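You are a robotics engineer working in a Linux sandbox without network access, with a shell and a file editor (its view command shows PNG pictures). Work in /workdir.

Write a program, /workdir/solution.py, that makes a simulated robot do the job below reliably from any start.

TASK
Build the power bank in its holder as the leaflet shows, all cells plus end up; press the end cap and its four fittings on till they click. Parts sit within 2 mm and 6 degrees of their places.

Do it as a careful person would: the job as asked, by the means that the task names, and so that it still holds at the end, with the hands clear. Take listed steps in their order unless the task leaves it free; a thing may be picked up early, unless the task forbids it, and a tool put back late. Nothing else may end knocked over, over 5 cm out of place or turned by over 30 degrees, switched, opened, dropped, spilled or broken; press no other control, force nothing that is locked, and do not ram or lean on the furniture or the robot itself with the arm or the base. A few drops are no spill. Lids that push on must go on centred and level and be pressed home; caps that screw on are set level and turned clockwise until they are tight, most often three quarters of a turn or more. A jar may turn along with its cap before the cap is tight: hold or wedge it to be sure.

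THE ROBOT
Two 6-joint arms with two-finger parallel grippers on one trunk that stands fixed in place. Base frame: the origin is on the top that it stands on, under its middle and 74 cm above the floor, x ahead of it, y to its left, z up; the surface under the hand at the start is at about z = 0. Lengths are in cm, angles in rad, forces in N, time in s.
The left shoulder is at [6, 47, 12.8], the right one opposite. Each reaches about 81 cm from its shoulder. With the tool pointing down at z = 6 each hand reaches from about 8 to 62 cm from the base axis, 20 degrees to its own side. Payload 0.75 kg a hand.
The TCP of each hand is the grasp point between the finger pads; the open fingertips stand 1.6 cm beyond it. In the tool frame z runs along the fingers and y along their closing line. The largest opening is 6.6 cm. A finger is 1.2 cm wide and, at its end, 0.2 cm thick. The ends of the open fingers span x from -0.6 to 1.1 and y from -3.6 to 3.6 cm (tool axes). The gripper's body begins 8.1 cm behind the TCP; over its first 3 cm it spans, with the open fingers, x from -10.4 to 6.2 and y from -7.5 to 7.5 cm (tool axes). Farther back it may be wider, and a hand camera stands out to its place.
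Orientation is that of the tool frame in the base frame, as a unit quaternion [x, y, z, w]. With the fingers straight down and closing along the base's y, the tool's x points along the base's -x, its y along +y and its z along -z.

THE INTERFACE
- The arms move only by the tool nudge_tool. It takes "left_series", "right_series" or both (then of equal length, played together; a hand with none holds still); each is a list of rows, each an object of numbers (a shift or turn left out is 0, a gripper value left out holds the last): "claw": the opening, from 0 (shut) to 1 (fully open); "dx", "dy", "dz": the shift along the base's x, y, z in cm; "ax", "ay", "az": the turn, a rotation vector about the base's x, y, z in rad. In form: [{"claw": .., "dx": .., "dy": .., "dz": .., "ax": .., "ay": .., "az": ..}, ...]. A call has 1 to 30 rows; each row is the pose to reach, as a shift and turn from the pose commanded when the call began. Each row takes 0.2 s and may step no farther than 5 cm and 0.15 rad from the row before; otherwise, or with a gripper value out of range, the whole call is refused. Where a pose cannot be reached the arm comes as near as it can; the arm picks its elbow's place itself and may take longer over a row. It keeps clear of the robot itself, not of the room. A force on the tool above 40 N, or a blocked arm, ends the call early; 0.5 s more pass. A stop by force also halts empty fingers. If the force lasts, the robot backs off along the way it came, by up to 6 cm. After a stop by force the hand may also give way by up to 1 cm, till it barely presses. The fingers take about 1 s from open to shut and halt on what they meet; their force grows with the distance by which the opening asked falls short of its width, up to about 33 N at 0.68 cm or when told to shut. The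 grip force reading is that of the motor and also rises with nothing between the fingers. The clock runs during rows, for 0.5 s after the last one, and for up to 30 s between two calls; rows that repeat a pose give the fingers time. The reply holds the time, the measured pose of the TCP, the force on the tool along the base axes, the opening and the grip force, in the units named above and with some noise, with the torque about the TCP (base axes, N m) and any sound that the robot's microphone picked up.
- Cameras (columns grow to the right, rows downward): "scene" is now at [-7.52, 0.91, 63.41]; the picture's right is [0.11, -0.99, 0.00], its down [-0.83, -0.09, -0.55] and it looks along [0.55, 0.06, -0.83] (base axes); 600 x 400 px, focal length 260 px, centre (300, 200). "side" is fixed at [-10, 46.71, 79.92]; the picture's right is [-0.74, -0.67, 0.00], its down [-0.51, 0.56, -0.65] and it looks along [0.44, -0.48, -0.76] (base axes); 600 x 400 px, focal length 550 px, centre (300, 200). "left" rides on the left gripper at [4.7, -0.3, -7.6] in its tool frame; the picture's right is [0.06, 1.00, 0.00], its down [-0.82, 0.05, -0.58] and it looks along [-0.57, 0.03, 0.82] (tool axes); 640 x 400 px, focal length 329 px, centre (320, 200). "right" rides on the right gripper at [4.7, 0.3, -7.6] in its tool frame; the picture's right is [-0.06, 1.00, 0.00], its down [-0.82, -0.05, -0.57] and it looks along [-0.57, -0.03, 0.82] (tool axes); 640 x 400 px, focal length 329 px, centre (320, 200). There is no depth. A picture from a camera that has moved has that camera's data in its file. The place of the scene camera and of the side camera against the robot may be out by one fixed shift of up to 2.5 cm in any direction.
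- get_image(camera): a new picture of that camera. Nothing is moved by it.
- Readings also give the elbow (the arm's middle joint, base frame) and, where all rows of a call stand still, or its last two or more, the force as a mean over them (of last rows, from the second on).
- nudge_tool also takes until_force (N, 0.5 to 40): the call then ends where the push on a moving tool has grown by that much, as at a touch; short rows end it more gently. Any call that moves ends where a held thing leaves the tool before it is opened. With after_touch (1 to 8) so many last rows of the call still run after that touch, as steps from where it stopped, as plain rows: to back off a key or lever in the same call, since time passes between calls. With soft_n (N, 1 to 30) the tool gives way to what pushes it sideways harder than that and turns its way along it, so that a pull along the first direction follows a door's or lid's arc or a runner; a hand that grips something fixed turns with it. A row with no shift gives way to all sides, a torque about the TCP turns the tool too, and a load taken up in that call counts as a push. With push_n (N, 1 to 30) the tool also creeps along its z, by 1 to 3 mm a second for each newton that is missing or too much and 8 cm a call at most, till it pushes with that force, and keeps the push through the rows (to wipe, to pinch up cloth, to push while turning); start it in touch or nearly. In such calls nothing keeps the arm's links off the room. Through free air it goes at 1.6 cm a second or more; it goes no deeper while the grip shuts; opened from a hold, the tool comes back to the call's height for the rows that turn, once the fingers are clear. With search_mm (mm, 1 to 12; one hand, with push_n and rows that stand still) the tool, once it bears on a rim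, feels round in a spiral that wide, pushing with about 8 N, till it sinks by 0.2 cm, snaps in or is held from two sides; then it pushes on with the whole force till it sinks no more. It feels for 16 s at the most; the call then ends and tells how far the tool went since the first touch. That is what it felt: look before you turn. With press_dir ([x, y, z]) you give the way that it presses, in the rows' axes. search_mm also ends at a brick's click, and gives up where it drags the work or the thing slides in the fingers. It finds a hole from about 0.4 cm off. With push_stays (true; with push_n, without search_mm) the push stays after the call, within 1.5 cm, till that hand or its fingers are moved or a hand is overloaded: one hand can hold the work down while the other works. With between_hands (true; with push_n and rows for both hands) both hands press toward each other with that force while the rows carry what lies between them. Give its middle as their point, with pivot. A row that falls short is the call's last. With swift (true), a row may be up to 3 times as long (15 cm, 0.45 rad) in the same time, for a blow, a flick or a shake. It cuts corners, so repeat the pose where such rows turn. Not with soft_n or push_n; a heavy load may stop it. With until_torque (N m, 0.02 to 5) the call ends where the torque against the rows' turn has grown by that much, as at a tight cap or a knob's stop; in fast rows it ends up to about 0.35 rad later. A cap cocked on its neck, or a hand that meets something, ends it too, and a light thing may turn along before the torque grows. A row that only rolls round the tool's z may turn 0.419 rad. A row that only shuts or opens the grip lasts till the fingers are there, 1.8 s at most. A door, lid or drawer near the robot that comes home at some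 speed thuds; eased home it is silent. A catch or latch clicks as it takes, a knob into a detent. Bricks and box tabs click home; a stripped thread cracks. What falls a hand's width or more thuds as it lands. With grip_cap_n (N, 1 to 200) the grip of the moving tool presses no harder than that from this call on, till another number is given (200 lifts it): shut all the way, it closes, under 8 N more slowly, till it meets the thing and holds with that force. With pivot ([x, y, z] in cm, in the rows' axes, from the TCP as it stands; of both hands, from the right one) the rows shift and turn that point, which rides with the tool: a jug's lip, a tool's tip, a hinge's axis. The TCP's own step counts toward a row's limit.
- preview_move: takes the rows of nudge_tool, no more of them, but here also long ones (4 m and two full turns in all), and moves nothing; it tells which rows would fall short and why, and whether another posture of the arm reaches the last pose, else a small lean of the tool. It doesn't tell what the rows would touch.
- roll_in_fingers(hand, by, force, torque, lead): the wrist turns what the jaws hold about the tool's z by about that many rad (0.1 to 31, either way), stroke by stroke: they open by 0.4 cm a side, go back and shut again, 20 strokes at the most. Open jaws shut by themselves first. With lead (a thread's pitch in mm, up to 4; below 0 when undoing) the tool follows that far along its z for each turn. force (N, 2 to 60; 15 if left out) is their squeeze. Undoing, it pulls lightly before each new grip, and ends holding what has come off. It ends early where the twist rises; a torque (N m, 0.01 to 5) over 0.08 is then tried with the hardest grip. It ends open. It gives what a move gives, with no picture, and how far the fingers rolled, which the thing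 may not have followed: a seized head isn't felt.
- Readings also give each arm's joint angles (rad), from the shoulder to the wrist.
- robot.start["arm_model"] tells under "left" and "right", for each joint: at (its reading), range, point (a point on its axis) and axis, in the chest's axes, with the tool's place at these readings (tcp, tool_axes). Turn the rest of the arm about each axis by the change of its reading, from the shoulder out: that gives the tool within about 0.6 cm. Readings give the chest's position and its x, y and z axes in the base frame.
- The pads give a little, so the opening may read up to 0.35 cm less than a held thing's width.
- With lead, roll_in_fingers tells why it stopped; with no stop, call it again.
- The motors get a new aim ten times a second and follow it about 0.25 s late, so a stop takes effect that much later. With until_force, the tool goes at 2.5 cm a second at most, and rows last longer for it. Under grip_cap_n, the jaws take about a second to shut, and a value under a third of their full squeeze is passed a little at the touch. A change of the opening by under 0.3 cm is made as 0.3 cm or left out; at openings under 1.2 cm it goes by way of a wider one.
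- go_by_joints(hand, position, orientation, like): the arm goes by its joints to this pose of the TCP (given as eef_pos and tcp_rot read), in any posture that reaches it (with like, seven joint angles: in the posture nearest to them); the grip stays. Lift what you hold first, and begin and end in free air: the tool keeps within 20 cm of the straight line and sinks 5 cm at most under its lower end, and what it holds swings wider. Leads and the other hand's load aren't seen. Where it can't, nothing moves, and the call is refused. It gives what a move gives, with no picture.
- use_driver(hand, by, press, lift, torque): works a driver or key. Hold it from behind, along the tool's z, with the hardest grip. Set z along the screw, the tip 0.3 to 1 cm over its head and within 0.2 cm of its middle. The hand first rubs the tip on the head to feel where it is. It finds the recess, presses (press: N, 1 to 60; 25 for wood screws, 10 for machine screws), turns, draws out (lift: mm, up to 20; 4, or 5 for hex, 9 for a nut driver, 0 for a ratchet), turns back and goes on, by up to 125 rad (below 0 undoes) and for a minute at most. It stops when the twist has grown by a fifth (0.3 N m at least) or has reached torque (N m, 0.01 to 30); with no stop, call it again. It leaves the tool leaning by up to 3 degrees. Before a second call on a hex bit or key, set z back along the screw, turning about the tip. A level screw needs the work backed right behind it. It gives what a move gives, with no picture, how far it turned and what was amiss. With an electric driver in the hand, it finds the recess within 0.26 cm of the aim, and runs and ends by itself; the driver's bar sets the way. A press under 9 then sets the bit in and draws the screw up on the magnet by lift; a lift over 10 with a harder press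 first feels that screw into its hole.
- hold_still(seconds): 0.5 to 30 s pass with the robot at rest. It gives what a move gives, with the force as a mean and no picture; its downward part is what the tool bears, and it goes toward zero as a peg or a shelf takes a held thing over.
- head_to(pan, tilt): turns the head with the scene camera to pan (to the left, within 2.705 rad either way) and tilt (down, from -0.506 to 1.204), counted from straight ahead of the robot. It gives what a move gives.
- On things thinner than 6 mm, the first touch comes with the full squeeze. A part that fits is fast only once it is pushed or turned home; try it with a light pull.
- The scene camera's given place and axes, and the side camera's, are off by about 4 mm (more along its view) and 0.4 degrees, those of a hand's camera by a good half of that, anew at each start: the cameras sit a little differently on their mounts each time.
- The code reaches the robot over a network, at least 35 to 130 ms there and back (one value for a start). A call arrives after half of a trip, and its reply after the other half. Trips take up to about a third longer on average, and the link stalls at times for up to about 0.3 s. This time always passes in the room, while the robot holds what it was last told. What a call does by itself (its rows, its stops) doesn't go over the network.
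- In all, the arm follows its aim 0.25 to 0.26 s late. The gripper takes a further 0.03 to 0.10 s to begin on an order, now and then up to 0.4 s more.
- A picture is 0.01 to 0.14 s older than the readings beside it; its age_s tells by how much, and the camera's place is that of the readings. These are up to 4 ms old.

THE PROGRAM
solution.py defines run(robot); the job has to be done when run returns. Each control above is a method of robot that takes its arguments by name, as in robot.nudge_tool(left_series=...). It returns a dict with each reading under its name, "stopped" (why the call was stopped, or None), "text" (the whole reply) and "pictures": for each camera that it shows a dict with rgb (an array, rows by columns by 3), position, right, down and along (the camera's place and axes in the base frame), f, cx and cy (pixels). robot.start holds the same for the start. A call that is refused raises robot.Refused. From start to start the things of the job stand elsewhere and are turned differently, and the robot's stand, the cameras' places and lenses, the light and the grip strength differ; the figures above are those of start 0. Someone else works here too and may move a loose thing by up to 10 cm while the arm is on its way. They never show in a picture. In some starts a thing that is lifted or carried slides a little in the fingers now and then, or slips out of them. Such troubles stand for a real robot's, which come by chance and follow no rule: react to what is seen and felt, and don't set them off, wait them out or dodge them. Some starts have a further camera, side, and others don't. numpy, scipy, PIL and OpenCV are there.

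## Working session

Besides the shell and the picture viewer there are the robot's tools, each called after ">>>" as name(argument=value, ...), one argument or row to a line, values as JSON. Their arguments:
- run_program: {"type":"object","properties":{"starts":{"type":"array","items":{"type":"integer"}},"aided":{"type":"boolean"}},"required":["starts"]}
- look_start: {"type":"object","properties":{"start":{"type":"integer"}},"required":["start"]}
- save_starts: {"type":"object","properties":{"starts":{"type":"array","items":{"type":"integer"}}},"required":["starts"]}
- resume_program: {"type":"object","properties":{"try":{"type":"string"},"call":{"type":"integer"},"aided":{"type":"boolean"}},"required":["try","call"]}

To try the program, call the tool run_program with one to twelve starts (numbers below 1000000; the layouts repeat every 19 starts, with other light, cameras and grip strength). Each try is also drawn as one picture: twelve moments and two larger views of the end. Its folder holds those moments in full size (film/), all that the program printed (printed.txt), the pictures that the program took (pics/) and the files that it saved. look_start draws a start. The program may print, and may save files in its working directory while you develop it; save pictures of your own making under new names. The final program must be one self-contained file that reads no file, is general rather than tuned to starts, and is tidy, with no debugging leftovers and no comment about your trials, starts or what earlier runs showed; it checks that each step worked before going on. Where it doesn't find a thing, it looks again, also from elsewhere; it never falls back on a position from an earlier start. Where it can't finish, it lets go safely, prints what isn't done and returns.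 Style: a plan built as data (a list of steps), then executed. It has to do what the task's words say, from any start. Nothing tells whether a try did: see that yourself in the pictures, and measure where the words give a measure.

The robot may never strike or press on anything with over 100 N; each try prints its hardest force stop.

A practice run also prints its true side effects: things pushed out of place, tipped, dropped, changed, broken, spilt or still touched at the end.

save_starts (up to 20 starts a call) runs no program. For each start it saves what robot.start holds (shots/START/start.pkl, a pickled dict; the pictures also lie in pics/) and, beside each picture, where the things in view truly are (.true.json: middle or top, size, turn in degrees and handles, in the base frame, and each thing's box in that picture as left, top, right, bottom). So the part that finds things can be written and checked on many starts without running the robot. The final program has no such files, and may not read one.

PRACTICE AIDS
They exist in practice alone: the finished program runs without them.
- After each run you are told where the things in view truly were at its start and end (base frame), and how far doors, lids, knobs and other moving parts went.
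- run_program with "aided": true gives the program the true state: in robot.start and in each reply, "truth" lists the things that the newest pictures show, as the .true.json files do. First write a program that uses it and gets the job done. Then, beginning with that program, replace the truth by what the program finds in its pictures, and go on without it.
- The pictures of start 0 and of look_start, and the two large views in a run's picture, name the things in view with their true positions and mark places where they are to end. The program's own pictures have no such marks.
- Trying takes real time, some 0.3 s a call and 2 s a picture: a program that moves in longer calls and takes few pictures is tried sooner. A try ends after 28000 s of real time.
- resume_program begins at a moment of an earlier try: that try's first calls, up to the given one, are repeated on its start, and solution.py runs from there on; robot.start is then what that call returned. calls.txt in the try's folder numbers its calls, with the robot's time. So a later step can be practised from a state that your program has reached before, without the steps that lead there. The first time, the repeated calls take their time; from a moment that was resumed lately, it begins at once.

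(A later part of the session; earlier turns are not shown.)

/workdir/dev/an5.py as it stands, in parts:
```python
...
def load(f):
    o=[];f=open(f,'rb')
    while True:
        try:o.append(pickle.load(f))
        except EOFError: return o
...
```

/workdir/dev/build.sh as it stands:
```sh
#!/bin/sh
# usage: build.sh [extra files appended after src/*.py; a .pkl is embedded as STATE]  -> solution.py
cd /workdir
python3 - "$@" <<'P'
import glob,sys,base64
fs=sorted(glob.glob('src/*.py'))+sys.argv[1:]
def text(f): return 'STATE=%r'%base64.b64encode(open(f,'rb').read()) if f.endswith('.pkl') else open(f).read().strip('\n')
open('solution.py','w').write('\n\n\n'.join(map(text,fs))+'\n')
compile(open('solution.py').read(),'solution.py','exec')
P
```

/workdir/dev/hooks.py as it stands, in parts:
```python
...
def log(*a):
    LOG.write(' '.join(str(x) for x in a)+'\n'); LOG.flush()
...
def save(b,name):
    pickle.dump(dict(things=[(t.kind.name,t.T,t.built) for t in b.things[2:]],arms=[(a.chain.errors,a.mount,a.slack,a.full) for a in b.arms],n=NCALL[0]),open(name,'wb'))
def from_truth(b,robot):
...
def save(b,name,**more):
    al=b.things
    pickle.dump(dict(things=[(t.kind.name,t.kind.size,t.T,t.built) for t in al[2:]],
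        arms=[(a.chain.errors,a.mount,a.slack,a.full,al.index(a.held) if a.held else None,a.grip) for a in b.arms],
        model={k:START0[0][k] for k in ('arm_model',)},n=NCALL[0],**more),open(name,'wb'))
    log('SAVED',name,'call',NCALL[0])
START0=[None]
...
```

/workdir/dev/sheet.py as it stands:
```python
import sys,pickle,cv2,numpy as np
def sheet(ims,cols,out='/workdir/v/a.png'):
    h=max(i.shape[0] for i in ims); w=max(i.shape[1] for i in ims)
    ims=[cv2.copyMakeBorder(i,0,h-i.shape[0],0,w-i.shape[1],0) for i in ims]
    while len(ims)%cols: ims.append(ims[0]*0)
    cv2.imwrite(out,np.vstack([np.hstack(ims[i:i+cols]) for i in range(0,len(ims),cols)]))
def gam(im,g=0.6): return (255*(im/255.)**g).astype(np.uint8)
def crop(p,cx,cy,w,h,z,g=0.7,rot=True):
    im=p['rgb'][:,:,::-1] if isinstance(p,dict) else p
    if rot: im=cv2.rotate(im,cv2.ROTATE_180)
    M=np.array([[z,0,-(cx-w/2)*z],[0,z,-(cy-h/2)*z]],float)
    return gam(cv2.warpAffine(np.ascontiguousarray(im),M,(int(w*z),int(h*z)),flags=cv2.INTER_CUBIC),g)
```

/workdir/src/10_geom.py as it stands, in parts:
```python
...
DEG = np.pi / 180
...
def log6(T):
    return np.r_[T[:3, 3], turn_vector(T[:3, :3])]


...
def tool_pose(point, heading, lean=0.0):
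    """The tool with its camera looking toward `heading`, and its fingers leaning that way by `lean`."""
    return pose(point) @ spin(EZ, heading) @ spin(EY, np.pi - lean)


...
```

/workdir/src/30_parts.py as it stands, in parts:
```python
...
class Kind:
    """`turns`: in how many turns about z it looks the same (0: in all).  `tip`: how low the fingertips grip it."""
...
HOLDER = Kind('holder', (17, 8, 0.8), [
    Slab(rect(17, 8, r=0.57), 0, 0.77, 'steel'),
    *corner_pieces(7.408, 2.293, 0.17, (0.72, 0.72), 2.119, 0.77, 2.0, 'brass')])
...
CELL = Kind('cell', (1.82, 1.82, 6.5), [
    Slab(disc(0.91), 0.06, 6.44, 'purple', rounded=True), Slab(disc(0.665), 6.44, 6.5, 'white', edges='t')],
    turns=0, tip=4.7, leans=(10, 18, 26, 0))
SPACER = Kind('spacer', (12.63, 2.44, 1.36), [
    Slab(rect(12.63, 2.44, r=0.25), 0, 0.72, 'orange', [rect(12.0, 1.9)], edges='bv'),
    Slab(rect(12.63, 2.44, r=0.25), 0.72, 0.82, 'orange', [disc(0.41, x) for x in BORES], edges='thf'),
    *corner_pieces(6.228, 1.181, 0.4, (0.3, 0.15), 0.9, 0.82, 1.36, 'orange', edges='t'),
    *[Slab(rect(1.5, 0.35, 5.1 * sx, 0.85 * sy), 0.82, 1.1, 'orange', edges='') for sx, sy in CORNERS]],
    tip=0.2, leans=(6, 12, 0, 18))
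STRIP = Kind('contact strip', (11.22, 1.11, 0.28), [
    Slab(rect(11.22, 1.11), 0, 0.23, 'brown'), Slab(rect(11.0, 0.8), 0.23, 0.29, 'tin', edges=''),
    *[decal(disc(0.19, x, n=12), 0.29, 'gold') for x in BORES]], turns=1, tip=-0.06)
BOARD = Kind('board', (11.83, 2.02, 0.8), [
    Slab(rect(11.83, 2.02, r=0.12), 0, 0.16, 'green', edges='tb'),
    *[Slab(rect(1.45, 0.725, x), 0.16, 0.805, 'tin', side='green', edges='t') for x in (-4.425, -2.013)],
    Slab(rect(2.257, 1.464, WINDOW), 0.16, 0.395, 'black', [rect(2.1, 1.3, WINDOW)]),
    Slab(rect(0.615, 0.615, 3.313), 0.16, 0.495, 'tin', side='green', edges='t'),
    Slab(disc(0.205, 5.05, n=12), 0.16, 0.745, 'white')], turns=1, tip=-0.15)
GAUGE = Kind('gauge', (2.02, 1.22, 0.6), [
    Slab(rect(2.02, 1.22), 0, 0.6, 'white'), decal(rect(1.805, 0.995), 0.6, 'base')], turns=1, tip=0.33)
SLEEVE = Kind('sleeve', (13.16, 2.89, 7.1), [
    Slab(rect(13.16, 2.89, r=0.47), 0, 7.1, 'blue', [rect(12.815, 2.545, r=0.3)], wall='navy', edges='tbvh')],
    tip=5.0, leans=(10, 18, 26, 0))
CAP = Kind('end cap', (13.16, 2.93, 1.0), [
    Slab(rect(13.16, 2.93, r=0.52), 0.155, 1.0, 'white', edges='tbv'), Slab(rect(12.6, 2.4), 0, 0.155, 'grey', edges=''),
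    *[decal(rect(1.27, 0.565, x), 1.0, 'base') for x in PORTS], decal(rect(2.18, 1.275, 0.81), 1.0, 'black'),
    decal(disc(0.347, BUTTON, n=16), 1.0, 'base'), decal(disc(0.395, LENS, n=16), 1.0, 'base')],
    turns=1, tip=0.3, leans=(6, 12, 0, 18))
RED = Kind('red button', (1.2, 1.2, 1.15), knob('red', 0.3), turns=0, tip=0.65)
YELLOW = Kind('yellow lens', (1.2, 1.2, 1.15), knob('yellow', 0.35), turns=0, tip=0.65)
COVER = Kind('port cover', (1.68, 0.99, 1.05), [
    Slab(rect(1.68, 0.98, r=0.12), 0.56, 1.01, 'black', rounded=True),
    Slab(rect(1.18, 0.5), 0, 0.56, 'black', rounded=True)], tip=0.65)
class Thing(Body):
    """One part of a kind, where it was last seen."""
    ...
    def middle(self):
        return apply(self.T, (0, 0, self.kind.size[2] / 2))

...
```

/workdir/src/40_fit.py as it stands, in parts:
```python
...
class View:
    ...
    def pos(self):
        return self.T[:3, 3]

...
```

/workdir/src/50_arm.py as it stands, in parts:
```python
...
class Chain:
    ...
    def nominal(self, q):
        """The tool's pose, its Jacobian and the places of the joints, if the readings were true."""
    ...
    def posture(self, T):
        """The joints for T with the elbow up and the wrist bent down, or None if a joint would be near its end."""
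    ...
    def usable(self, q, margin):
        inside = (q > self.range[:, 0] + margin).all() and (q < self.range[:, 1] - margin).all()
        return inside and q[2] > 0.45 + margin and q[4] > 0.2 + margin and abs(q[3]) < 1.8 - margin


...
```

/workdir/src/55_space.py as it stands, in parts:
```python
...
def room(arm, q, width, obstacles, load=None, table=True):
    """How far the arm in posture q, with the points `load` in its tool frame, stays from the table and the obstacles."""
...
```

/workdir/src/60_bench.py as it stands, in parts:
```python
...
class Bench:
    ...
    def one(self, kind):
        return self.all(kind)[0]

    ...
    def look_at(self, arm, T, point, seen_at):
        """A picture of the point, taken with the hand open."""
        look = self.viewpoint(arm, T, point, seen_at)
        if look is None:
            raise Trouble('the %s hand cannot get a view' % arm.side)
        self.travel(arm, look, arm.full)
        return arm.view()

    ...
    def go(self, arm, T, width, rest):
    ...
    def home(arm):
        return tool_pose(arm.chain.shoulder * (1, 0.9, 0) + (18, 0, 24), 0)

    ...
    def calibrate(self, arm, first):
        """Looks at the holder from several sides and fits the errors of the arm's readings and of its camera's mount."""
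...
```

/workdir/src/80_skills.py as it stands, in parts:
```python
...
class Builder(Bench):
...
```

View /workdir/v/a.png

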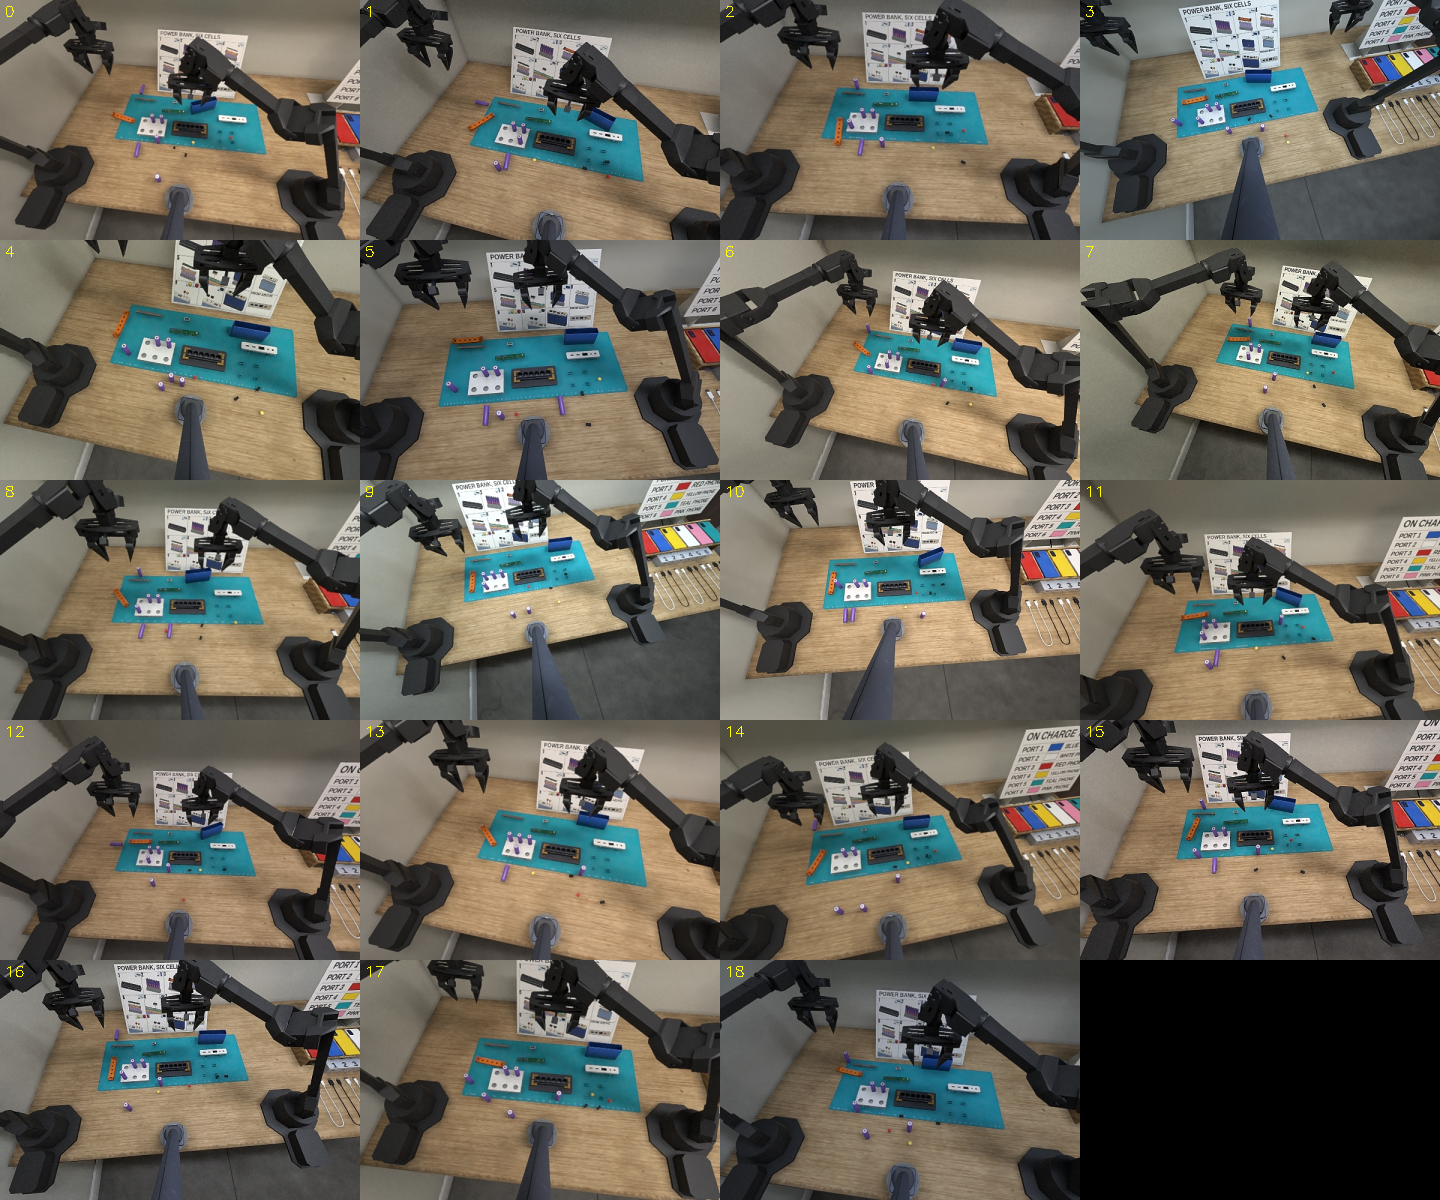

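```bash
cd /workdir && cat > dev/x_col2.py <<'P'
def run(robot):
    START0[0]=robot.start
    b=Builder(robot)
    try:
        for a in b.arms: b.go(a,b.home(a),a.full,0)
        robot.head_to(pan=0,tilt=1.0); NCALL[0]+=1
        r=robot.get_image(camera='scene'); NCALL[0]+=1
        pickle.dump(dict(picture=r['pictures']['scene'],truth=r['truth']),open('head.pkl','wb'))
        robot.start['truth']=[]; from_truth(b,robot)
        parts=[t for t in b.things if t.kind in (CELL,SPACER,STRIP,BOARD,GAUGE,SLEEVE,CAP,RED,YELLOW,COVER)]
        b.things.append(Thing(Kind('unknown',(200,200,7.8),[]),np.eye(4)))
        for k,a in enumerate(b.arms):
            b.calibrate(a,k==0); log('calibrated',a.chain.errors[:6]/DEG,log6(a.mount),b.one(HOLDER).pos,time.time()-T0)
        save(b,'cal.pkl'); pairs=[]
        for t in sorted(parts,key=lambda t:t.pos[1]):
            point=np.r_[t.middle[:2],1.0]; arm=min(b.arms,key=lambda a:np.linalg.norm(point-a.chain.shoulder))
            ahead=np.arctan2(*(point-arm.chain.shoulder)[1::-1]); ns=[]
            for turn_ in (25,-25):
                try: ns.append(b.look_at(arm,tool_pose(point,ahead+turn_*DEG),point,(-4,0,12)).n)
                except Trouble as e: log('no view',t.kind.name,point,e)
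            pairs.append((t.kind.name,point,ns)); log(pairs[-1],time.time()-T0)
        pickle.dump(pairs,open('pairs.pkl','wb'))
    except Exception:
        log(traceback.format_exc()); print('failed')
P
dev/build.sh dev/hooks.py dev/x_col2.py && echo built; python3 -c "
import json;print(json.load(open('shots/0/pics/000_scene.true.json')))" | cut -c1-700
```

```text
built
{'time_s': 0.0, 'things': [{'name': 'purple cell', 'centre': [17.3, 20.2, 0.9], 'size': [1.8, 1.8, 6.5], 'yaw': 93.0, 'tilt': 90, 'foot_top_z': [-0.1, 2.0], 'box': [223, 237, 235, 263]}, {'name': 'purple cell', 'centre': [6.2, 8.7, 3.3], 'size': [1.8, 1.8, 6.5], 'yaw': -2.0, 'tilt': 0, 'foot_top_z': [0.0, 6.5], 'box': [258, 290, 269, 305]}, {'name': 'purple cell', 'centre': [22.1, 12.0, 3.6], 'size': [1.8, 1.8, 6.5], 'yaw': 53.0, 'tilt': 0, 'foot_top_z': [0.3, 6.8], 'box': [257, 223, 267, 241]}, {'name': 'purple cell', 'centre': [53.1, 27.0, 0.9], 'size': [1.8, 1.8, 6.5], 'yaw': -90.0, 'tilt': 90, 'foot_top_z': [-0.4, 2.2], 'box': [232, 140, 242, 158]}, {'name': 'purple cell', 'centre': [32.
```

>>> run_program(
  starts=[19,20,23,24,25,29,31,32,33],
  aided=true,
)

```text
start 19: the program ran to its end; ended at 2 s after 1 calls; force stops 0; side effects: none; picture: runs/025_start19/film.png
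truly, at the start (base frame, cm): purple cell middle [17.3, 20.2, 0.9], turned 93.0 degrees; purple cell middle [6.2, 8.7, 3.3], turned -2.0 degrees; purple cell middle [22.1, 12.0, 3.6], turned 53.0 degrees; purple cell middle [53.1, 27.0, 0.9], turned -90.0 degrees; purple cell middle [32.0, 16.0, 3.9], turned -90.0 degrees; purple cell middle [32.0, 11.8, 3.9], turned -90.0 degrees; orange cell spacer middle [33.1, 31.6, 1.0], turned -105.0 degrees; contact strip middle [45.8, 23.5, 1.1], turned -92.0 degrees; green charge board middle [39.8, 7.5, 1.4], turned -88.0 degrees; charge gauge middle [45.8, 7.5, 1.3], turned -90.0 degrees; blue aluminium sleeve middle [42.8, -7.0, 3.8], turned -66.0 degrees; white end cap middle [37.8, -21.5, 1.5], turned -90.0 degrees; rubber port cover middle [20.4, 4.5, 0.9], turned -1.0 degrees; rubber port cover middle [17.5, -0.7, 0.6], turned -4.0 degrees; red power button middle [27.9, -20.4, 0.9], turned -126.0 degrees; yellow torch lens middle [23.5, -3.5, 0.9], turned -32.0 degrees
truly, at the end (base frame, cm): purple cell middle [17.3, 20.2, 0.9], turned 93.0 degrees; purple cell middle [6.2, 8.7, 3.3], turned -2.0 degrees; purple cell middle [22.1, 12.0, 3.6], turned 53.0 degrees; purple cell middle [53.1, 27.0, 0.9], turned -90.0 degrees; purple cell middle [32.0, 16.0, 3.9], turned -90.0 degrees; purple cell middle [32.0, 11.8, 3.9], turned -90.0 degrees; orange cell spacer middle [33.1, 31.6, 1.0], turned -105.0 degrees; contact strip middle [45.8, 23.5, 1.1], turned -92.0 degrees; green charge board middle [39.8, 7.5, 1.4], turned -88.0 degrees; charge gauge middle [45.8, 7.5, 1.3], turned -90.0 degrees; blue aluminium sleeve middle [42.8, -7.0, 3.8], turned -66.0 degrees; white end cap middle [37.8, -21.5, 1.5],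 turned -90.0 degrees; rubber port cover middle [20.4, 4.5, 0.9], turned -1.0 degrees; rubber port cover middle [17.5, -0.7, 0.6], turned -4.0 degrees; red power button middle [27.9, -20.4, 0.9], turned -126.0 degrees; yellow torch lens middle [23.5, -3.5, 0.9], turned -32.0 degrees
failed

start 20: the program ran to its end; ended at 192 s after 103 calls; force stops 0; side effects: none; picture: runs/025_start20/film.png
truly, at the start (base frame, cm): purple cell middle [14.9, 21.8, 3.3], turned 129.0 degrees; purple cell middle [18.1, 19.8, 0.9], turned 99.0 degrees; purple cell middle [26.6, 16.8, 3.9], turned -90.0 degrees; purple cell middle [43.8, 41.5, 0.9], turned -4.0 degrees; purple cell middle [32.0, 21.0, 3.9], turned -90.0 degrees; purple cell middle [32.0, 16.8, 3.9], turned -90.0 degrees; orange cell spacer middle [33.5, 37.1, 1.0], turned -36.0 degrees; contact strip middle [45.8, 28.5, 1.1], turned -92.0 degrees; green charge board middle [39.8, 12.5, 1.4], turned -88.0 degrees; charge gauge middle [45.8, 12.5, 1.3], turned -90.0 degrees; blue aluminium sleeve middle [44.6, -12.7, 3.8], turned -115.0 degrees; white end cap middle [37.8, -16.5, 1.5], turned -90.0 degrees; rubber port cover middle [22.0, -9.3, 0.9], turned -102.0 degrees; rubber port cover middle [26.3, -17.3, 0.9], turned 107.0 degrees; red power button middle [20.8, -17.8, 0.6], turned -90.0 degrees; yellow torch lens middle [21.1, 9.7, 0.6], turned -138.0 degrees
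truly, at the end (base frame, cm): purple cell middle [14.9, 21.8, 3.3], turned 129.0 degrees; purple cell middle [18.1, 19.8, 0.9], turned 99.0 degrees; purple cell middle [26.6, 16.8, 3.9], turned -90.0 degrees; purple cell middle [43.8, 41.5, 0.9], turned -4.0 degrees; purple cell middle [32.0, 21.0, 3.9], turned -90.0 degrees; purple cell middle [32.0, 16.8, 3.9], turned -90.0 degrees; orange cell spacer middle [33.5, 37.1, 1.0], turned -36.0 degrees; contact strip middle [45.8, 28.5, 1.1], turned -92.0 degrees; green charge board middle [39.8, 12.5, 1.4], turned -88.0 degrees; charge gauge middle [45.8, 12.5, 1.3], turned -90.0 degrees; blue aluminium sleeve middle [44.6, -12.7, 3.8], turned -115.0 degrees; white end cap middle [37.8, -16.5, 1.5], turned -90.0 degrees; rubber port cover middle [22.0, -9.3, 0.9], turned -102.0 degrees; rubber port cover middle [26.3, -17.3, 0.9], turned 107.0 degrees; red power button middle [20.8, -17.8, 0.6], turned -90.0 degrees; yellow torch lens middle [21.1, 9.7, 0.6], turned -138.0 degrees

start 23: the program ran to its end; ended at 3 s after 1 calls; force stops 0; side effects: none; picture: runs/025_start23/film.png
truly, at the start (base frame, cm): purple cell middle [6.0, 10.8, 3.3], turned 93.0 degrees; purple cell middle [8.8, 4.3, 3.3], turned 76.0 degrees; purple cell middle [9.6, 8.2, 3.3], turned 6.0 degrees; purple cell middle [16.8, 26.5, 3.6], turned 51.0 degrees; purple cell middle [22.0, 16.0, 3.9], turned -90.0 degrees; purple cell middle [22.0, 11.8, 3.9], turned -90.0 degrees; orange cell spacer middle [29.0, 33.3, 0.9], turned -4.0 degrees; contact strip middle [35.8, 23.5, 1.1], turned -92.0 degrees; green charge board middle [29.8, 7.5, 1.4], turned -88.0 degrees; charge gauge middle [35.8, 7.5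, 1.3], turned -90.0 degrees; blue aluminium sleeve middle [32.9, -16.8, 3.8], turned 88.0 degrees; white end cap middle [27.8, -21.5, 1.5], turned -90.0 degrees; rubber port cover middle [7.4, -14.7, 0.6], turned 136.0 degrees; rubber port cover middle [12.1, -21.8, 0.9], turned 138.0 degrees; red power button middle [12.1, 0.2, 0.9], turned -130.0 degrees; yellow torch lens middle [4.3, -23.3, 0.6], turned 2.0 degrees
truly, at the end (base frame, cm): purple cell middle [6.0, 10.8, 3.3], turned 93.0 degrees; purple cell middle [8.8, 4.3, 3.3], turned 76.0 degrees; purple cell middle [9.6, 8.2, 3.3], turned 6.0 degrees; purple cell middle [16.8, 26.5, 3.6], turned 51.0 degrees; purple cell middle [22.0, 16.0, 3.9], turned -90.0 degrees; purple cell middle [22.0, 11.8, 3.9], turned -90.0 degrees; orange cell spacer middle [29.0, 33.3, 0.9], turned -4.0 degrees; contact strip middle [35.8, 23.5, 1.1], turned -92.0 degrees; green charge board middle [29.8, 7.5, 1.4], turned -88.0 degrees; charge gauge middle [35.8, 7.5, 1.3], turned -90.0 degrees; blue aluminium sleeve middle [32.9, -16.8, 3.8], turned 88.0 degrees; white end cap middle [27.8, -21.5, 1.5], turned -90.0 degrees; rubber port cover middle [7.4, -14.7, 0.6], turned 136.0 degrees; rubber port cover middle [12.1, -21.8, 0.9], turned 138.0 degrees; red power button middle [12.1, 0.2, 0.9], turned -130.0 degrees; yellow torch lens middle [4.3, -23.3, 0.6], turned 2.0 degrees
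failed

start 24: the program ran to its end; ended at 200 s after 107 calls; force stops 0; side effects: none; picture: runs/025_start24/film.png
truly, at the start (base frame, cm): purple cell middle [6.3, 10.3, 3.3], turned 25.0 degrees; purple cell middle [7.3, 15.6, 0.9], turned 90.0 degrees; purple cell middle [8.5, -10.2, 0.9], turned -87.0 degrees; purple cell middle [17.4, 27.2, 3.6], turned 91.0 degrees; purple cell middle [22.0, 16.0, 3.9], turned -90.0 degrees; purple cell middle [22.0, 11.8, 3.9], turned -90.0 degrees; orange cell spacer middle [39.5, 25.2, 1.0], turned 91.0 degrees; contact strip middle [35.8, 23.5, 1.1], turned -92.0 degrees; green charge board middle [29.8, 7.5, 1.4], turned -88.0 degrees; charge gauge middle [35.8, 7.5, 1.3], turned -90.0 degrees; blue aluminium sleeve middle [35.3, -21.5, 3.8], turned -92.0 degrees; white end cap middle [27.8, -21.5, 1.5], turned -90.0 degrees; rubber port cover middle [12.1, -18.2, 0.9], turned -178.0 degrees; rubber port cover middle [1.4, -18.1, 0.6], turned -102.0 degrees; red power button middle [6.8, 5.6, 0.6], turned -84.0 degrees; yellow torch lens middle [17.1, -25.7, 0.9], turned -104.0 degrees
truly, at the end (base frame, cm): purple cell middle [6.3, 10.3, 3.3], turned 25.0 degrees; purple cell middle [7.3, 15.6, 0.9], turned 90.0 degrees; purple cell middle [8.5, -10.2, 0.9], turned -87.0 degrees; purple cell middle [17.4, 27.2, 3.6], turned 91.0 degrees; purple cell middle [22.0, 16.0, 3.9], turned -90.0 degrees; purple cell middle [22.0, 11.8, 3.9], turned -90.0 degrees; orange cell spacer middle [39.5, 25.2, 1.0], turned 91.0 degrees; contact strip middle [35.8, 23.5, 1.1], turned -92.0 degrees; green charge board middle [29.8, 7.5, 1.4], turned -88.0 degrees; charge gauge middle [35.8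, 7.5, 1.3], turned -90.0 degrees; blue aluminium sleeve middle [35.3, -21.5, 3.8], turned -92.0 degrees; white end cap middle [27.8, -21.5, 1.5], turned -90.0 degrees; rubber port cover middle [12.1, -18.2, 0.9], turned -178.0 degrees; rubber port cover middle [1.4, -18.1, 0.6], turned -102.0 degrees; red power button middle [6.8, 5.6, 0.6], turned -84.0 degrees; yellow torch lens middle [17.1, -25.7, 0.9], turned -104.0 degrees

start 25: the program ran to its end; ended at 207 s after 106 calls; force stops 0; side effects: none; picture: runs/025_start25/film.png
truly, at the start (base frame, cm): purple cell middle [22.4, 23.3, 3.6], turned 58.0 degrees; purple cell middle [26.6, 16.0, 3.9], turned -90.0 degrees; purple cell middle [22.5, -10.8, 3.6], turned 40.0 degrees; purple cell middle [47.9, 32.3, 3.6], turned -29.0 degrees; purple cell middle [32.0, 16.0, 3.9], turned -90.0 degrees; purple cell middle [32.0, 11.8, 3.9], turned -90.0 degrees; orange cell spacer middle [35.2, 32.6, 1.0], turned 60.0 degrees; contact strip middle [45.8, 23.5, 1.1], turned -92.0 degrees; green charge board middle [39.8, 7.5, 1.4], turned -88.0 degrees; charge gauge middle [45.8, 7.5, 1.3], turned -90.0 degrees; blue aluminium sleeve middle [45.3, -21.5, 3.8], turned -92.0 degrees; white end cap middle [37.8, -21.5, 1.5], turned -90.0 degrees; rubber port cover middle [14.6, -13.6, 0.6], turned -34.0 degrees; rubber port cover middle [23.3, -24.0, 0.9], turned 2.0 degrees; yellow torch lens middle [16.0, -23.2, 0.6], turned -148.0 degrees; power bank base middle [30.3, -1.5, 2.3], turned -90.0 degrees
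truly, at the end (base frame, cm): purple cell middle [22.4, 23.3, 3.6], turned 58.0 degrees; purple cell middle [26.6, 16.0, 3.9], turned -90.0 degrees; purple cell middle [22.5, -10.8, 3.6], turned 40.0 degrees; purple cell middle [47.9, 32.3, 3.6], turned -29.0 degrees; purple cell middle [32.0, 16.0, 3.9], turned -90.0 degrees; purple cell middle [32.0, 11.8, 3.9], turned -90.0 degrees; orange cell spacer middle [35.2, 32.6, 1.0], turned 60.0 degrees; contact strip middle [45.8, 23.5, 1.1], turned -92.0 degrees; green charge board middle [39.8, 7.5, 1.4], turned -88.0 degrees; charge gauge middle [45.8, 7.5, 1.3], turned -90.0 degrees; blue aluminium sleeve middle [45.3, -21.5, 3.8], turned -92.0 degrees; white end cap middle [37.8, -21.5, 1.5], turned -90.0 degrees; rubber port cover middle [14.6, -13.6, 0.6], turned -34.0 degrees; rubber port cover middle [23.3, -24.0, 0.9], turned 2.0 degrees; yellow torch lens middle [16.0, -23.2, 0.6], turned -148.0 degrees; white cell rack middle [29.3, 16.0, 1.1], turned -90.0 degrees

start 29: the program ran to its end; ended at 198 s after 106 calls; force stops 0; side effects: none; picture: runs/025_start29/film.png
truly, at the start (base frame, cm): purple cell middle [7.9, 21.4, 0.9], turned 92.0 degrees; purple cell middle [7.9, 18.0, 0.9], turned -93.0 degrees; purple cell middle [5.1, -13.3, 3.3], turned 132.0 degrees; purple cell middle [22.9, 24.9, 3.6], turned -45.0 degrees; purple cell middle [22.0, 16.0, 3.9], turned -90.0 degrees; purple cell middle [22.0, 11.8, 3.9], turned -90.0 degrees; orange cell spacer middle [25.3, 29.2, 1.0], turned -2.0 degrees; contact strip middle [35.8, 23.5, 1.1], turned -92.0 degrees; green charge board middle [29.8, 7.5, 1.4], turned -88.0 degrees; charge gauge middle [35.8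, 7.5, 1.3], turned -90.0 degrees; blue aluminium sleeve middle [34.7, -20.8, 3.8], turned -69.0 degrees; white end cap middle [27.8, -21.5, 1.5], turned -90.0 degrees; rubber port cover middle [20.5, -25.6, 0.9], turned -74.0 degrees; rubber port cover middle [16.2, -18.8, 0.9], turned 167.0 degrees; red power button middle [16.8, -12.2, 0.9], turned -10.0 degrees; yellow torch lens middle [10.0, -6.3, 0.6], turned 32.0 degrees
truly, at the end (base frame, cm): purple cell middle [7.9, 21.4, 0.9], turned 92.0 degrees; purple cell middle [7.9, 18.0, 0.9], turned -93.0 degrees; purple cell middle [5.1, -13.3, 3.3], turned 132.0 degrees; purple cell middle [22.9, 24.9, 3.6], turned -45.0 degrees; purple cell middle [22.0, 16.0, 3.9], turned -90.0 degrees; purple cell middle [22.0, 11.8, 3.9], turned -90.0 degrees; orange cell spacer middle [25.3, 29.2, 1.0], turned -2.0 degrees; contact strip middle [35.8, 23.5, 1.1], turned -92.0 degrees; green charge board middle [29.8, 7.5, 1.4], turned -88.0 degrees; charge gauge middle [35.8, 7.5, 1.3], turned -90.0 degrees; blue aluminium sleeve middle [34.7, -20.8, 3.8], turned -69.0 degrees; white end cap middle [27.8, -21.5, 1.5], turned -90.0 degrees; rubber port cover middle [20.5, -25.6, 0.9], turned -74.0 degrees; rubber port cover middle [16.2, -18.8, 0.9], turned 167.0 degrees; red power button middle [16.8, -12.2, 0.9], turned -10.0 degrees; yellow torch lens middle [10.0, -6.3, 0.6], turned 32.0 degrees

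start 31: the program ran to its end; ended at 198 s after 105 calls; force stops 0; side effects: none; picture: runs/025_start31/film.png
truly, at the start (base frame, cm): purple cell middle [15.6, 12.4, 3.3], turned -88.0 degrees; purple cell middle [26.6, 16.0, 3.9], turned -90.0 degrees; purple cell middle [22.8, 6.0, 3.6], turned 177.0 degrees; purple cell middle [37.3, 36.4, 0.9], turned 179.0 degrees; purple cell middle [32.0, 16.0, 3.9], turned -90.0 degrees; purple cell middle [32.0, 11.8, 3.9], turned -90.0 degrees; orange cell spacer middle [39.8, 23.5, 1.0], turned -88.0 degrees; contact strip middle [45.8, 23.5, 1.1], turned -92.0 degrees; green charge board middle [39.8, 7.5, 1.4], turned -88.0 degrees; charge gauge middle [45.8, 7.5, 1.3], turned -90.0 degrees; blue aluminium sleeve middle [46.6, -15.9, 3.8], turned 116.0 degrees; white end cap middle [37.8, -21.5, 1.5], turned -90.0 degrees; rubber port cover middle [23.3, -3.9, 0.9], turned 108.0 degrees; rubber port cover middle [24.2, -20.6, 0.9], turned -74.0 degrees; red power button middle [9.7, -1.4, 0.6], turned -27.0 degrees; yellow torch lens middle [23.6, -9.0, 0.9], turned 0.0 degrees
truly, at the end (base frame, cm): purple cell middle [15.6, 12.4, 3.3], turned -88.0 degrees; purple cell middle [26.6, 16.0, 3.9], turned -90.0 degrees; purple cell middle [22.8, 6.0, 3.6], turned 177.0 degrees; purple cell middle [37.3, 36.4, 0.9], turned 179.0 degrees; purple cell middle [32.0, 16.0, 3.9], turned -90.0 degrees; purple cell middle [32.0, 11.8, 3.9], turned -90.0 degrees; orange cell spacer middle [39.8, 23.5, 1.0], turned -88.0 degrees; contact strip middle [45.8, 23.5, 1.1], turned -92.0 degrees; green charge board middle [39.8, 7.5, 1.4], turned -88.0 degrees; charge gauge middle [45.8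, 7.5, 1.3], turned -90.0 degrees; blue aluminium sleeve middle [46.6, -15.9, 3.8], turned 116.0 degrees; white end cap middle [37.8, -21.5, 1.5], turned -90.0 degrees; rubber port cover middle [23.3, -3.9, 0.9], turned 108.0 degrees; rubber port cover middle [24.2, -20.6, 0.9], turned -74.0 degrees; red power button middle [9.7, -1.4, 0.6], turned -27.0 degrees; yellow torch lens middle [23.6, -9.0, 0.9], turned 0.0 degrees

start 32: the program ran to its end; ended at 2 s after 1 calls; force stops 0; side effects: none; picture: runs/025_start32/film.png
truly, at the start (base frame, cm): purple cell middle [17.3, 18.6, 0.9], turned 91.0 degrees; purple cell middle [26.6, 16.0, 3.9], turned -90.0 degrees; purple cell middle [22.4, -10.4, 3.6], turned 13.0 degrees; purple cell middle [32.0, 20.2, 3.9], turned -90.0 degrees; purple cell middle [32.0, 16.0, 3.9], turned -90.0 degrees; purple cell middle [32.0, 11.8, 3.9], turned -90.0 degrees; orange cell spacer middle [33.2, 31.3, 1.0], turned 44.0 degrees; contact strip middle [45.8, 23.5, 1.1], turned -92.0 degrees; green charge board middle [39.8, 7.5, 1.4], turned -88.0 degrees; charge gauge middle [45.8, 7.5, 1.3], turned -90.0 degrees; blue aluminium sleeve middle [48.0, -13.6, 3.8], turned -94.0 degrees; white end cap middle [37.8, -21.5, 1.5], turned -90.0 degrees; rubber port cover middle [13.1, -18.6, 0.6], turned -69.0 degrees; rubber port cover middle [21.1, -6.9, 0.5], turned 104.0 degrees; red power button middle [14.0, -10.0, 0.6], turned -73.0 degrees; yellow torch lens middle [19.3, 7.9, 0.6], turned 114.0 degrees
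truly, at the end (base frame, cm): purple cell middle [17.3, 18.6, 0.9], turned 91.0 degrees; purple cell middle [26.6, 16.0, 3.9], turned -90.0 degrees; purple cell middle [22.4, -10.4, 3.6], turned 13.0 degrees; purple cell middle [32.0, 20.2, 3.9], turned -90.0 degrees; purple cell middle [32.0, 16.0, 3.9], turned -90.0 degrees; purple cell middle [32.0, 11.8, 3.9], turned -90.0 degrees; orange cell spacer middle [33.2, 31.3, 1.0], turned 44.0 degrees; contact strip middle [45.8, 23.5, 1.1], turned -92.0 degrees; green charge board middle [39.8, 7.5, 1.4], turned -88.0 degrees; charge gauge middle [45.8, 7.5, 1.3], turned -90.0 degrees; blue aluminium sleeve middle [48.0, -13.6, 3.8], turned -94.0 degrees; white end cap middle [37.8, -21.5, 1.5], turned -90.0 degrees; rubber port cover middle [13.1, -18.6, 0.6], turned -69.0 degrees; rubber port cover middle [21.1, -6.9, 0.5], turned 104.0 degrees; red power button middle [14.0, -10.0, 0.6], turned -73.0 degrees; yellow torch lens middle [19.3, 7.9, 0.6], turned 114.0 degrees
failed

start 33: the program ran to its end; ended at 196 s after 105 calls; force stops 0; side effects: none; picture: runs/025_start33/film.png
truly, at the start (base frame, cm): purple cell middle [9.0, 17.9, 3.3], turned 133.0 degrees; purple cell middle [8.3, 9.2, 3.3], turned -173.0 degrees; purple cell middle [16.9, -4.8, 3.3], turned -132.0 degrees; purple cell middle [53.5, 32.1, 0.9], turned -89.0 degrees; purple cell middle [32.0, 16.0, 3.9], turned -90.0 degrees; purple cell middle [32.0, 11.8, 3.9], turned -90.0 degrees; orange cell spacer middle [31.6, 28.9, 1.0], turned 154.0 degrees; contact strip middle [45.8, 23.5, 1.1], turned -92.0 degrees; green charge board middle [39.8, 7.5, 1.4], turned -88.0 degrees; charge gauge middle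 [45.8, 7.5, 1.3], turned -90.0 degrees; blue aluminium sleeve middle [43.9, -18.8, 3.8], turned -92.0 degrees; white end cap middle [37.8, -21.5, 1.5], turned -90.0 degrees; rubber port cover middle [26.1, -19.6, 0.9], turned -25.0 degrees; rubber port cover middle [23.2, -4.7, 0.9], turned -110.0 degrees; red power button middle [27.8, -24.2, 0.9], turned -144.0 degrees; yellow torch lens middle [24.1, -10.4, 0.9], turned 149.0 degrees
truly, at the end (base frame, cm): purple cell middle [9.0, 17.9, 3.3], turned 133.0 degrees; purple cell middle [8.3, 9.2, 3.3], turned -173.0 degrees; purple cell middle [16.9, -4.8, 3.3], turned -132.0 degrees; purple cell middle [53.5, 32.1, 0.9], turned -89.0 degrees; purple cell middle [32.0, 16.0, 3.9], turned -90.0 degrees; purple cell middle [32.0, 11.8, 3.9], turned -90.0 degrees; orange cell spacer middle [31.6, 28.9, 1.0], turned 154.0 degrees; contact strip middle [45.8, 23.5, 1.1], turned -92.0 degrees; green charge board middle [39.8, 7.5, 1.4], turned -88.0 degrees; charge gauge middle [45.8, 7.5, 1.3], turned -90.0 degrees; blue aluminium sleeve middle [43.9, -18.8, 3.8], turned -92.0 degrees; white end cap middle [37.8, -21.5, 1.5], turned -90.0 degrees; rubber port cover middle [26.1, -19.6, 0.9], turned -25.0 degrees; rubber port cover middle [23.2, -4.7, 0.9], turned -110.0 degrees; red power button middle [27.8, -24.2, 0.9], turned -144.0 degrees; yellow torch lens middle [24.1, -10.4, 0.9], turned 149.0 degrees
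```

```bash
cd /workdir; for s in 19 23 32; do tail -4 runs/025_start$s/log.txt | cut -c1-200; cat runs/025_start$s/calls.txt | cut -c1-200; done; grep -h "no view\|calibrated" runs/025*/log.txt | cut -c1-160; tail -1 runs/025_start33/log.txt
```

```text
  File "solution.py", line 982, in go
    raise Trouble('the %s arm has no free way' % arm.side)
<run_path>.Trouble: the right arm has no free way

1 2.0 s nudge_tool
  File "solution.py", line 982, in go
    raise Trouble('the %s arm has no free way' % arm.side)
<run_path>.Trouble: the right arm has no free way

1 2.4 s nudge_tool
  File "solution.py", line 982, in go
    raise Trouble('the %s arm has no free way' % arm.side)
<run_path>.Trouble: the right arm has no free way

1 2.2 s nudge_tool
calibrated [ 0.31 -0.01  0.23 -1.7  -0.09 -0.29] [ 5.11 -0.12 -7.84 -0.49 -0.46  1.45] [30.42  3.76  0.3 ] 60.991291761398315
calibrated [ 0.47 -0.25 -0.18 -0.77 -2.58  2.94] [ 4.7   0.29 -7.77 -0.48 -0.5   1.57] [30.42  3.76  0.3 ] 100.95402598381042
calibrated [ 0.58 -0.08  0.06 -2.67 -0.93  2.26] [ 4.53 -0.07 -7.27 -0.49 -0.46  1.46] [20.59 -1.19  0.3 ] 50.58181095123291
calibrated [-0.16  0.17  0.18 -0.53  2.48  0.23] [ 4.52  0.18 -7.52 -0.47 -0.5   1.58] [20.59 -1.19  0.3 ] 89.26841711997986
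no view cell [17.4 27.2  1. ] the left arm was stopped: stopped in row 3 (left hand): the arm was blocked (upper arm on something outside); the commanded pose i
no view cell [17.4 27.2  1. ] the left arm was stopped: stopped in row 4 (left hand): the arm was blocked (upper arm on something outside); the commanded pose i
calibrated [ 0.38  0.48 -0.55 -0.   -1.41 -4.42] [ 4.86 -0.09 -7.7  -0.48 -0.46  1.46] [30.76 -1.75  0.3 ] 58.63194966316223
calibrated [ 0.5   0.24 -0.27 -3.35 -0.53  2.44] [ 4.68  0.69 -8.04 -0.47 -0.51  1.58] [30.76 -1.75  0.3 ] 102.84183192253113
calibrated [-0.55 -0.72 -0.55  3.51  0.13  0.63] [ 4.63 -0.12 -7.88 -0.49 -0.46  1.46] [20.15 -1.98  0.3 ] 46.29005551338196
calibrated [-0.63  0.36  0.25 -0.42  1.59  1.12] [ 4.47  0.22 -7.35 -0.48 -0.5   1.58] [20.15 -1.98  0.3 ] 82.8193838596344
no view cell [ 7.9 21.4  1. ] the left arm was stopped: stopped in row 4 (left hand): the arm was blocked (upper arm on something outside); the commanded pose i
calibrated [ 0.07  0.14 -0.25 -0.7   0.49 -0.93] [ 4.92 -0.21 -7.74 -0.49 -0.46  1.46] [30.28 -1.39  0.3 ] 58.26033663749695
calibrated [ 0.55 -0.14  0.04 -1.64 -0.82 -4.76] [ 4.74  0.48 -7.56 -0.47 -0.5   1.58] [30.28 -1.39  0.3 ] 105.25094628334045
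calibrated [ 0.41 -0.1   0.12 -2.21 -0.02 -6.07] [ 4.88 -0.28 -7.82 -0.49 -0.46  1.46] [30.45 -1.23  0.3 ] 45.69432830810547
calibrated [-1.62 -0.04  0.45  4.62 -0.57 -4.17] [ 4.87  0.26 -7.9  -0.48 -0.5   1.57] [30.45 -1.23  0.3 ] 83.24497103691101
('cell', array([53.5, 32.1,  1. ]), [103, 105]) 175.37936210632324
```

```bash
cd /workdir && grep -h "blocked" runs/025_start24/log.txt runs/025_start29/log.txt | cut -c1-330; cat > dev/an15.py <<'P'
exec(open('/workdir/dev/off.py').read())
def moves(run):
    f=open('runs/%s/moves.pkl'%run,'rb'); out=[]
    while True:
        try: out.append(pickle.load(f))
        except EOFError: return out
class R: start=pickle.load(open('/workdir/shots/5/start.pkl','rb'))
b=Builder(R); a=b.arms[0]; print(a.chain.range, a.chain.points,a.chain.at)
for run in ('025_start24','025_start29'):
    for m in moves(run):
        if m[1]=='left':
            T,J,pts=a.chain.nominal(m[4])
            if m[8] or pts[2][1]>50: print(run,m[0],m[8],m[4],'elbow',pts[2],'tool',T[:3,3],'tq',m[5])
for n in (0,4,13):
    class R: start=pickle.load(open('/workdir/shots/%d/start.pkl'%n,'rb'))
    b=Builder(R); a=b.arms[1]; print(n,a.q,a.chain.posture(b.home(a)),a.chain.usable(a.q,0),room(a,a.q,6.6,b.things))
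P
python3 dev/an15.py
```

```text
   call 102 {} {'stopped': 'stopped in row 11 (left hand): the arm was blocked (upper arm on something outside); the commanded pose is now the measured one', 'hardest press of base, trunk or arm so far': '62 N', 'stops so far': 1, 'stopped in row 11 (left hand)': 'the arm was blocked (upper arm on something outside); the command
   call 103 {} {'stopped': 'stopped in row 3 (left hand): the arm was blocked (upper arm on something outside); the commanded pose is now the measured one', 'hardest press of base, trunk or arm so far': '62 N', 'stops so far': 2, 'stopped in row 3 (left hand)': 'the arm was blocked (upper arm on something outside); the commanded
   call 104 {} {'stopped': 'stopped in row 3 (left hand): the arm was blocked (upper arm on something outside); the commanded pose is now the measured one', 'hardest press of base, trunk or arm so far': '62 N', 'stops so far': 3, 'stopped in row 3 (left hand)': 'the arm was blocked (upper arm on something outside); the commanded
no view cell [17.4 27.2  1. ] the left arm was stopped: stopped in row 3 (left hand): the arm was blocked (upper arm on something outside); the commanded pose is now the measured one
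   call 105 {} {'stopped': 'stopped in row 9 (left hand): the arm was blocked (upper arm on something outside); the commanded pose is now the measured one', 'hardest press of base, trunk or arm so far': '62 N', 'stops so far': 4, 'stopped in row 9 (left hand)': 'the arm was blocked (upper arm on something outside); the commanded
   call 106 {} {'stopped': 'stopped in row 4 (left hand): the arm was blocked (upper arm on something outside); the commanded pose is now the measured one', 'hardest press of base, trunk or arm so far': '62 N', 'stops so far': 5, 'stopped in row 4 (left hand)': 'the arm was blocked (upper arm on something outside); the commanded
   call 107 {} {'stopped': 'stopped in row 4 (left hand): the arm was blocked (upper arm on something outside); the commanded pose is now the measured one', 'hardest press of base, trunk or arm so far': '62 N', 'stops so far': 6, 'stopped in row 4 (left hand)': 'the arm was blocked (upper arm on something outside); the commanded
no view cell [17.4 27.2  1. ] the left arm was stopped: stopped in row 4 (left hand): the arm was blocked (upper arm on something outside); the commanded pose is now the measured one
   call 92 {} {'stopped': 'stopped in row 6 (left hand): the arm was blocked (upper arm on something outside); the commanded pose is now the measured one', 'hardest press of base, trunk or arm so far': '46 N', 'stops so far': 1, 'stopped in row 6 (left hand)': 'the arm was blocked (upper arm on something outside); the commanded 
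   call 93 {} {'stopped': 'stopped in row 5 (left hand): the arm was blocked (upper arm on something outside); the commanded pose is now the measured one', 'hardest press of base, trunk or arm so far': '46 N', 'stops so far': 2, 'stopped in row 5 (left hand)': 'the arm was blocked (upper arm on something outside); the commanded 
   call 94 {} {'stopped': 'stopped in row 4 (left hand): the arm was blocked (upper arm on something outside); the commanded pose is now the measured one', 'hardest press of base, trunk or arm so far': '46 N', 'stops so far': 3, 'stopped in row 4 (left hand)': 'the arm was blocked (upper arm on something outside); the commanded 
no view cell [ 7.9 21.4  1. ] the left arm was stopped: stopped in row 4 (left hand): the arm was blocked (upper arm on something outside); the commanded pose is now the measured one
[[-3.05  3.05]
 [-1.82  1.22]
 [ 0.03  3.11]
 [-3.05  3.05]
 [-1.83  2.2 ]
 [-3.05  3.05]] [[ 5.98 46.98  8.01]
 [ 5.98 46.98 12.81]
 [10.7  41.49 42.53]
 [23.37 26.76 47.27]
 [29.7  19.39 49.65]
 [29.62 19.47 39.17]] [0.86 0.04 1.29 0.   1.82 0.86]
025_start24 102 True [ 1.   -0.39  2.27  0.02  1.26  0.29] elbow [ 2.81 51.89 42.84] tool [18.   27.6  13.71] tq [-0.33  1.09  2.22 -0.32  0.56  0.04]
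025_start24 103 True [ 1.01 -0.39  2.29  0.01  1.26  0.37] elbow [ 2.86 51.94 42.83] tool [17.73 28.18 13.24] tq [-1.49  0.26 -1.32 -1.29 -0.77  0.02]
025_start24 104 True [ 1.01 -0.39  2.31  0.01  1.27  0.41] elbow [ 2.92 51.91 42.84] tool [17.17 28.75 12.51] tq [-0.93  0.73  1.62 -0.93  0.42 -0.01]
025_start24 105 True [ 0.99 -0.39  2.33  0.04  1.32 -0.31] elbow [ 2.74 51.88 42.83] tool [16.28 29.99 12.29] tq [-0.15  0.31  0.33 -0.16 -0.07  0.01]
025_start24 106 True [ 0.98 -0.39  2.35  0.05  1.3  -0.47] elbow [ 2.7  51.86 42.83] tool [16.15 30.32 11.59] tq [ 0.15  0.04  0.09  0.06 -0.18 -0.03]
025_start24 107 True [ 0.97 -0.39  2.36  0.02  1.29 -0.51] elbow [ 2.64 51.86 42.82] tool [16.64 30.69 11.34] tq [-0.92  0.03 -2.66 -0.89 -1.65  0.04]
025_start29 23 False [ 0.32 -0.56  2.03 -0.06  1.67  0.28] elbow [-4.36 50.37 41.4 ] tool [24.38 42.28 24.53] tq [ 0.32 -0.43 -3.25  0.06 -1.91  0.01]
025_start29 88 False [ 1.44 -0.3   2.23 -0.04  1.18 -0.53] elbow [ 5.56 50.26 43.22] tool [10.05 21.78 12.74] tq [ 0.19 -0.47 -3.47 -0.07 -1.55 -0.03]
025_start29 90 False [ 1.57 -0.36  2.28 -0.04  1.29  0.48] elbow [ 5.98 51.97 42.99] tool [ 6.71 25.22 12.7 ] tq [-0.23 -0.33 -3.64 -0.43 -2.55 -0.04]
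025_start29 92 True [ 1.54 -0.37  2.31 -0.03  1.24  0.08] elbow [ 5.8  52.15 42.96] tool [ 7.35 25.09 12.12] tq [ 1.21  0.57 -1.83  1.   -2.02 -0.01]
025_start29 93 True [ 1.54 -0.37  2.31 -0.05  1.24 -0.06] elbow [ 5.8  52.13 42.96] tool [ 7.7  25.02 12.14] tq [-0.41  0.08  0.04 -0.31 -0.46 -0.03]
025_start29 94 True [ 1.52 -0.37  2.31 -0.06  1.24 -0.23] elbow [ 5.74 52.13 42.96] tool [ 8.08 25.12 12.09] tq [-0.26  0.35  1.18 -0.1   0.1  -0.02]
025_start29 101 False [ 0.86 -0.35  2.27 -0.05  1.18 -0.52] elbow [ 2.86 50.58 43.03] tool [22.56 29.24 12.84] tq [ 0.44 -0.41 -3.45  0.25 -1.6   0.03]
025_start29 103 False [ 0.81 -0.36  2.28 -0.03  1.28  0.46] elbow [ 2.62 50.51 43.01] tool [21.7  31.38 12.79] tq [-0.02 -0.07 -0.92  0.02 -0.39 -0.02]
025_start29 105 False [ 0.67 -0.4   2.32 -0.04  1.19 -0.54] elbow [ 1.01 50.88 42.74] tool [24.42 33.51 12.72] tq [ 0.41 -0.04 -2.66  0.18 -1.47  0.01]
0 [ 1.11  0.66  0.6  -0.    1.9   1.11] [ 0.26 -0.57  2.05  0.    1.66  0.25] True 20.7757389020614
4 [1.09 0.66 0.45 0.   2.05 1.09] [ 0.26 -0.57  2.05  0.    1.66  0.25] False 21.818761732626516
13 [0.96 0.59 0.71 0.   1.85 0.95] [ 0.26 -0.57  2.05  0.    1.66  0.25] True 20.832547362342645
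```

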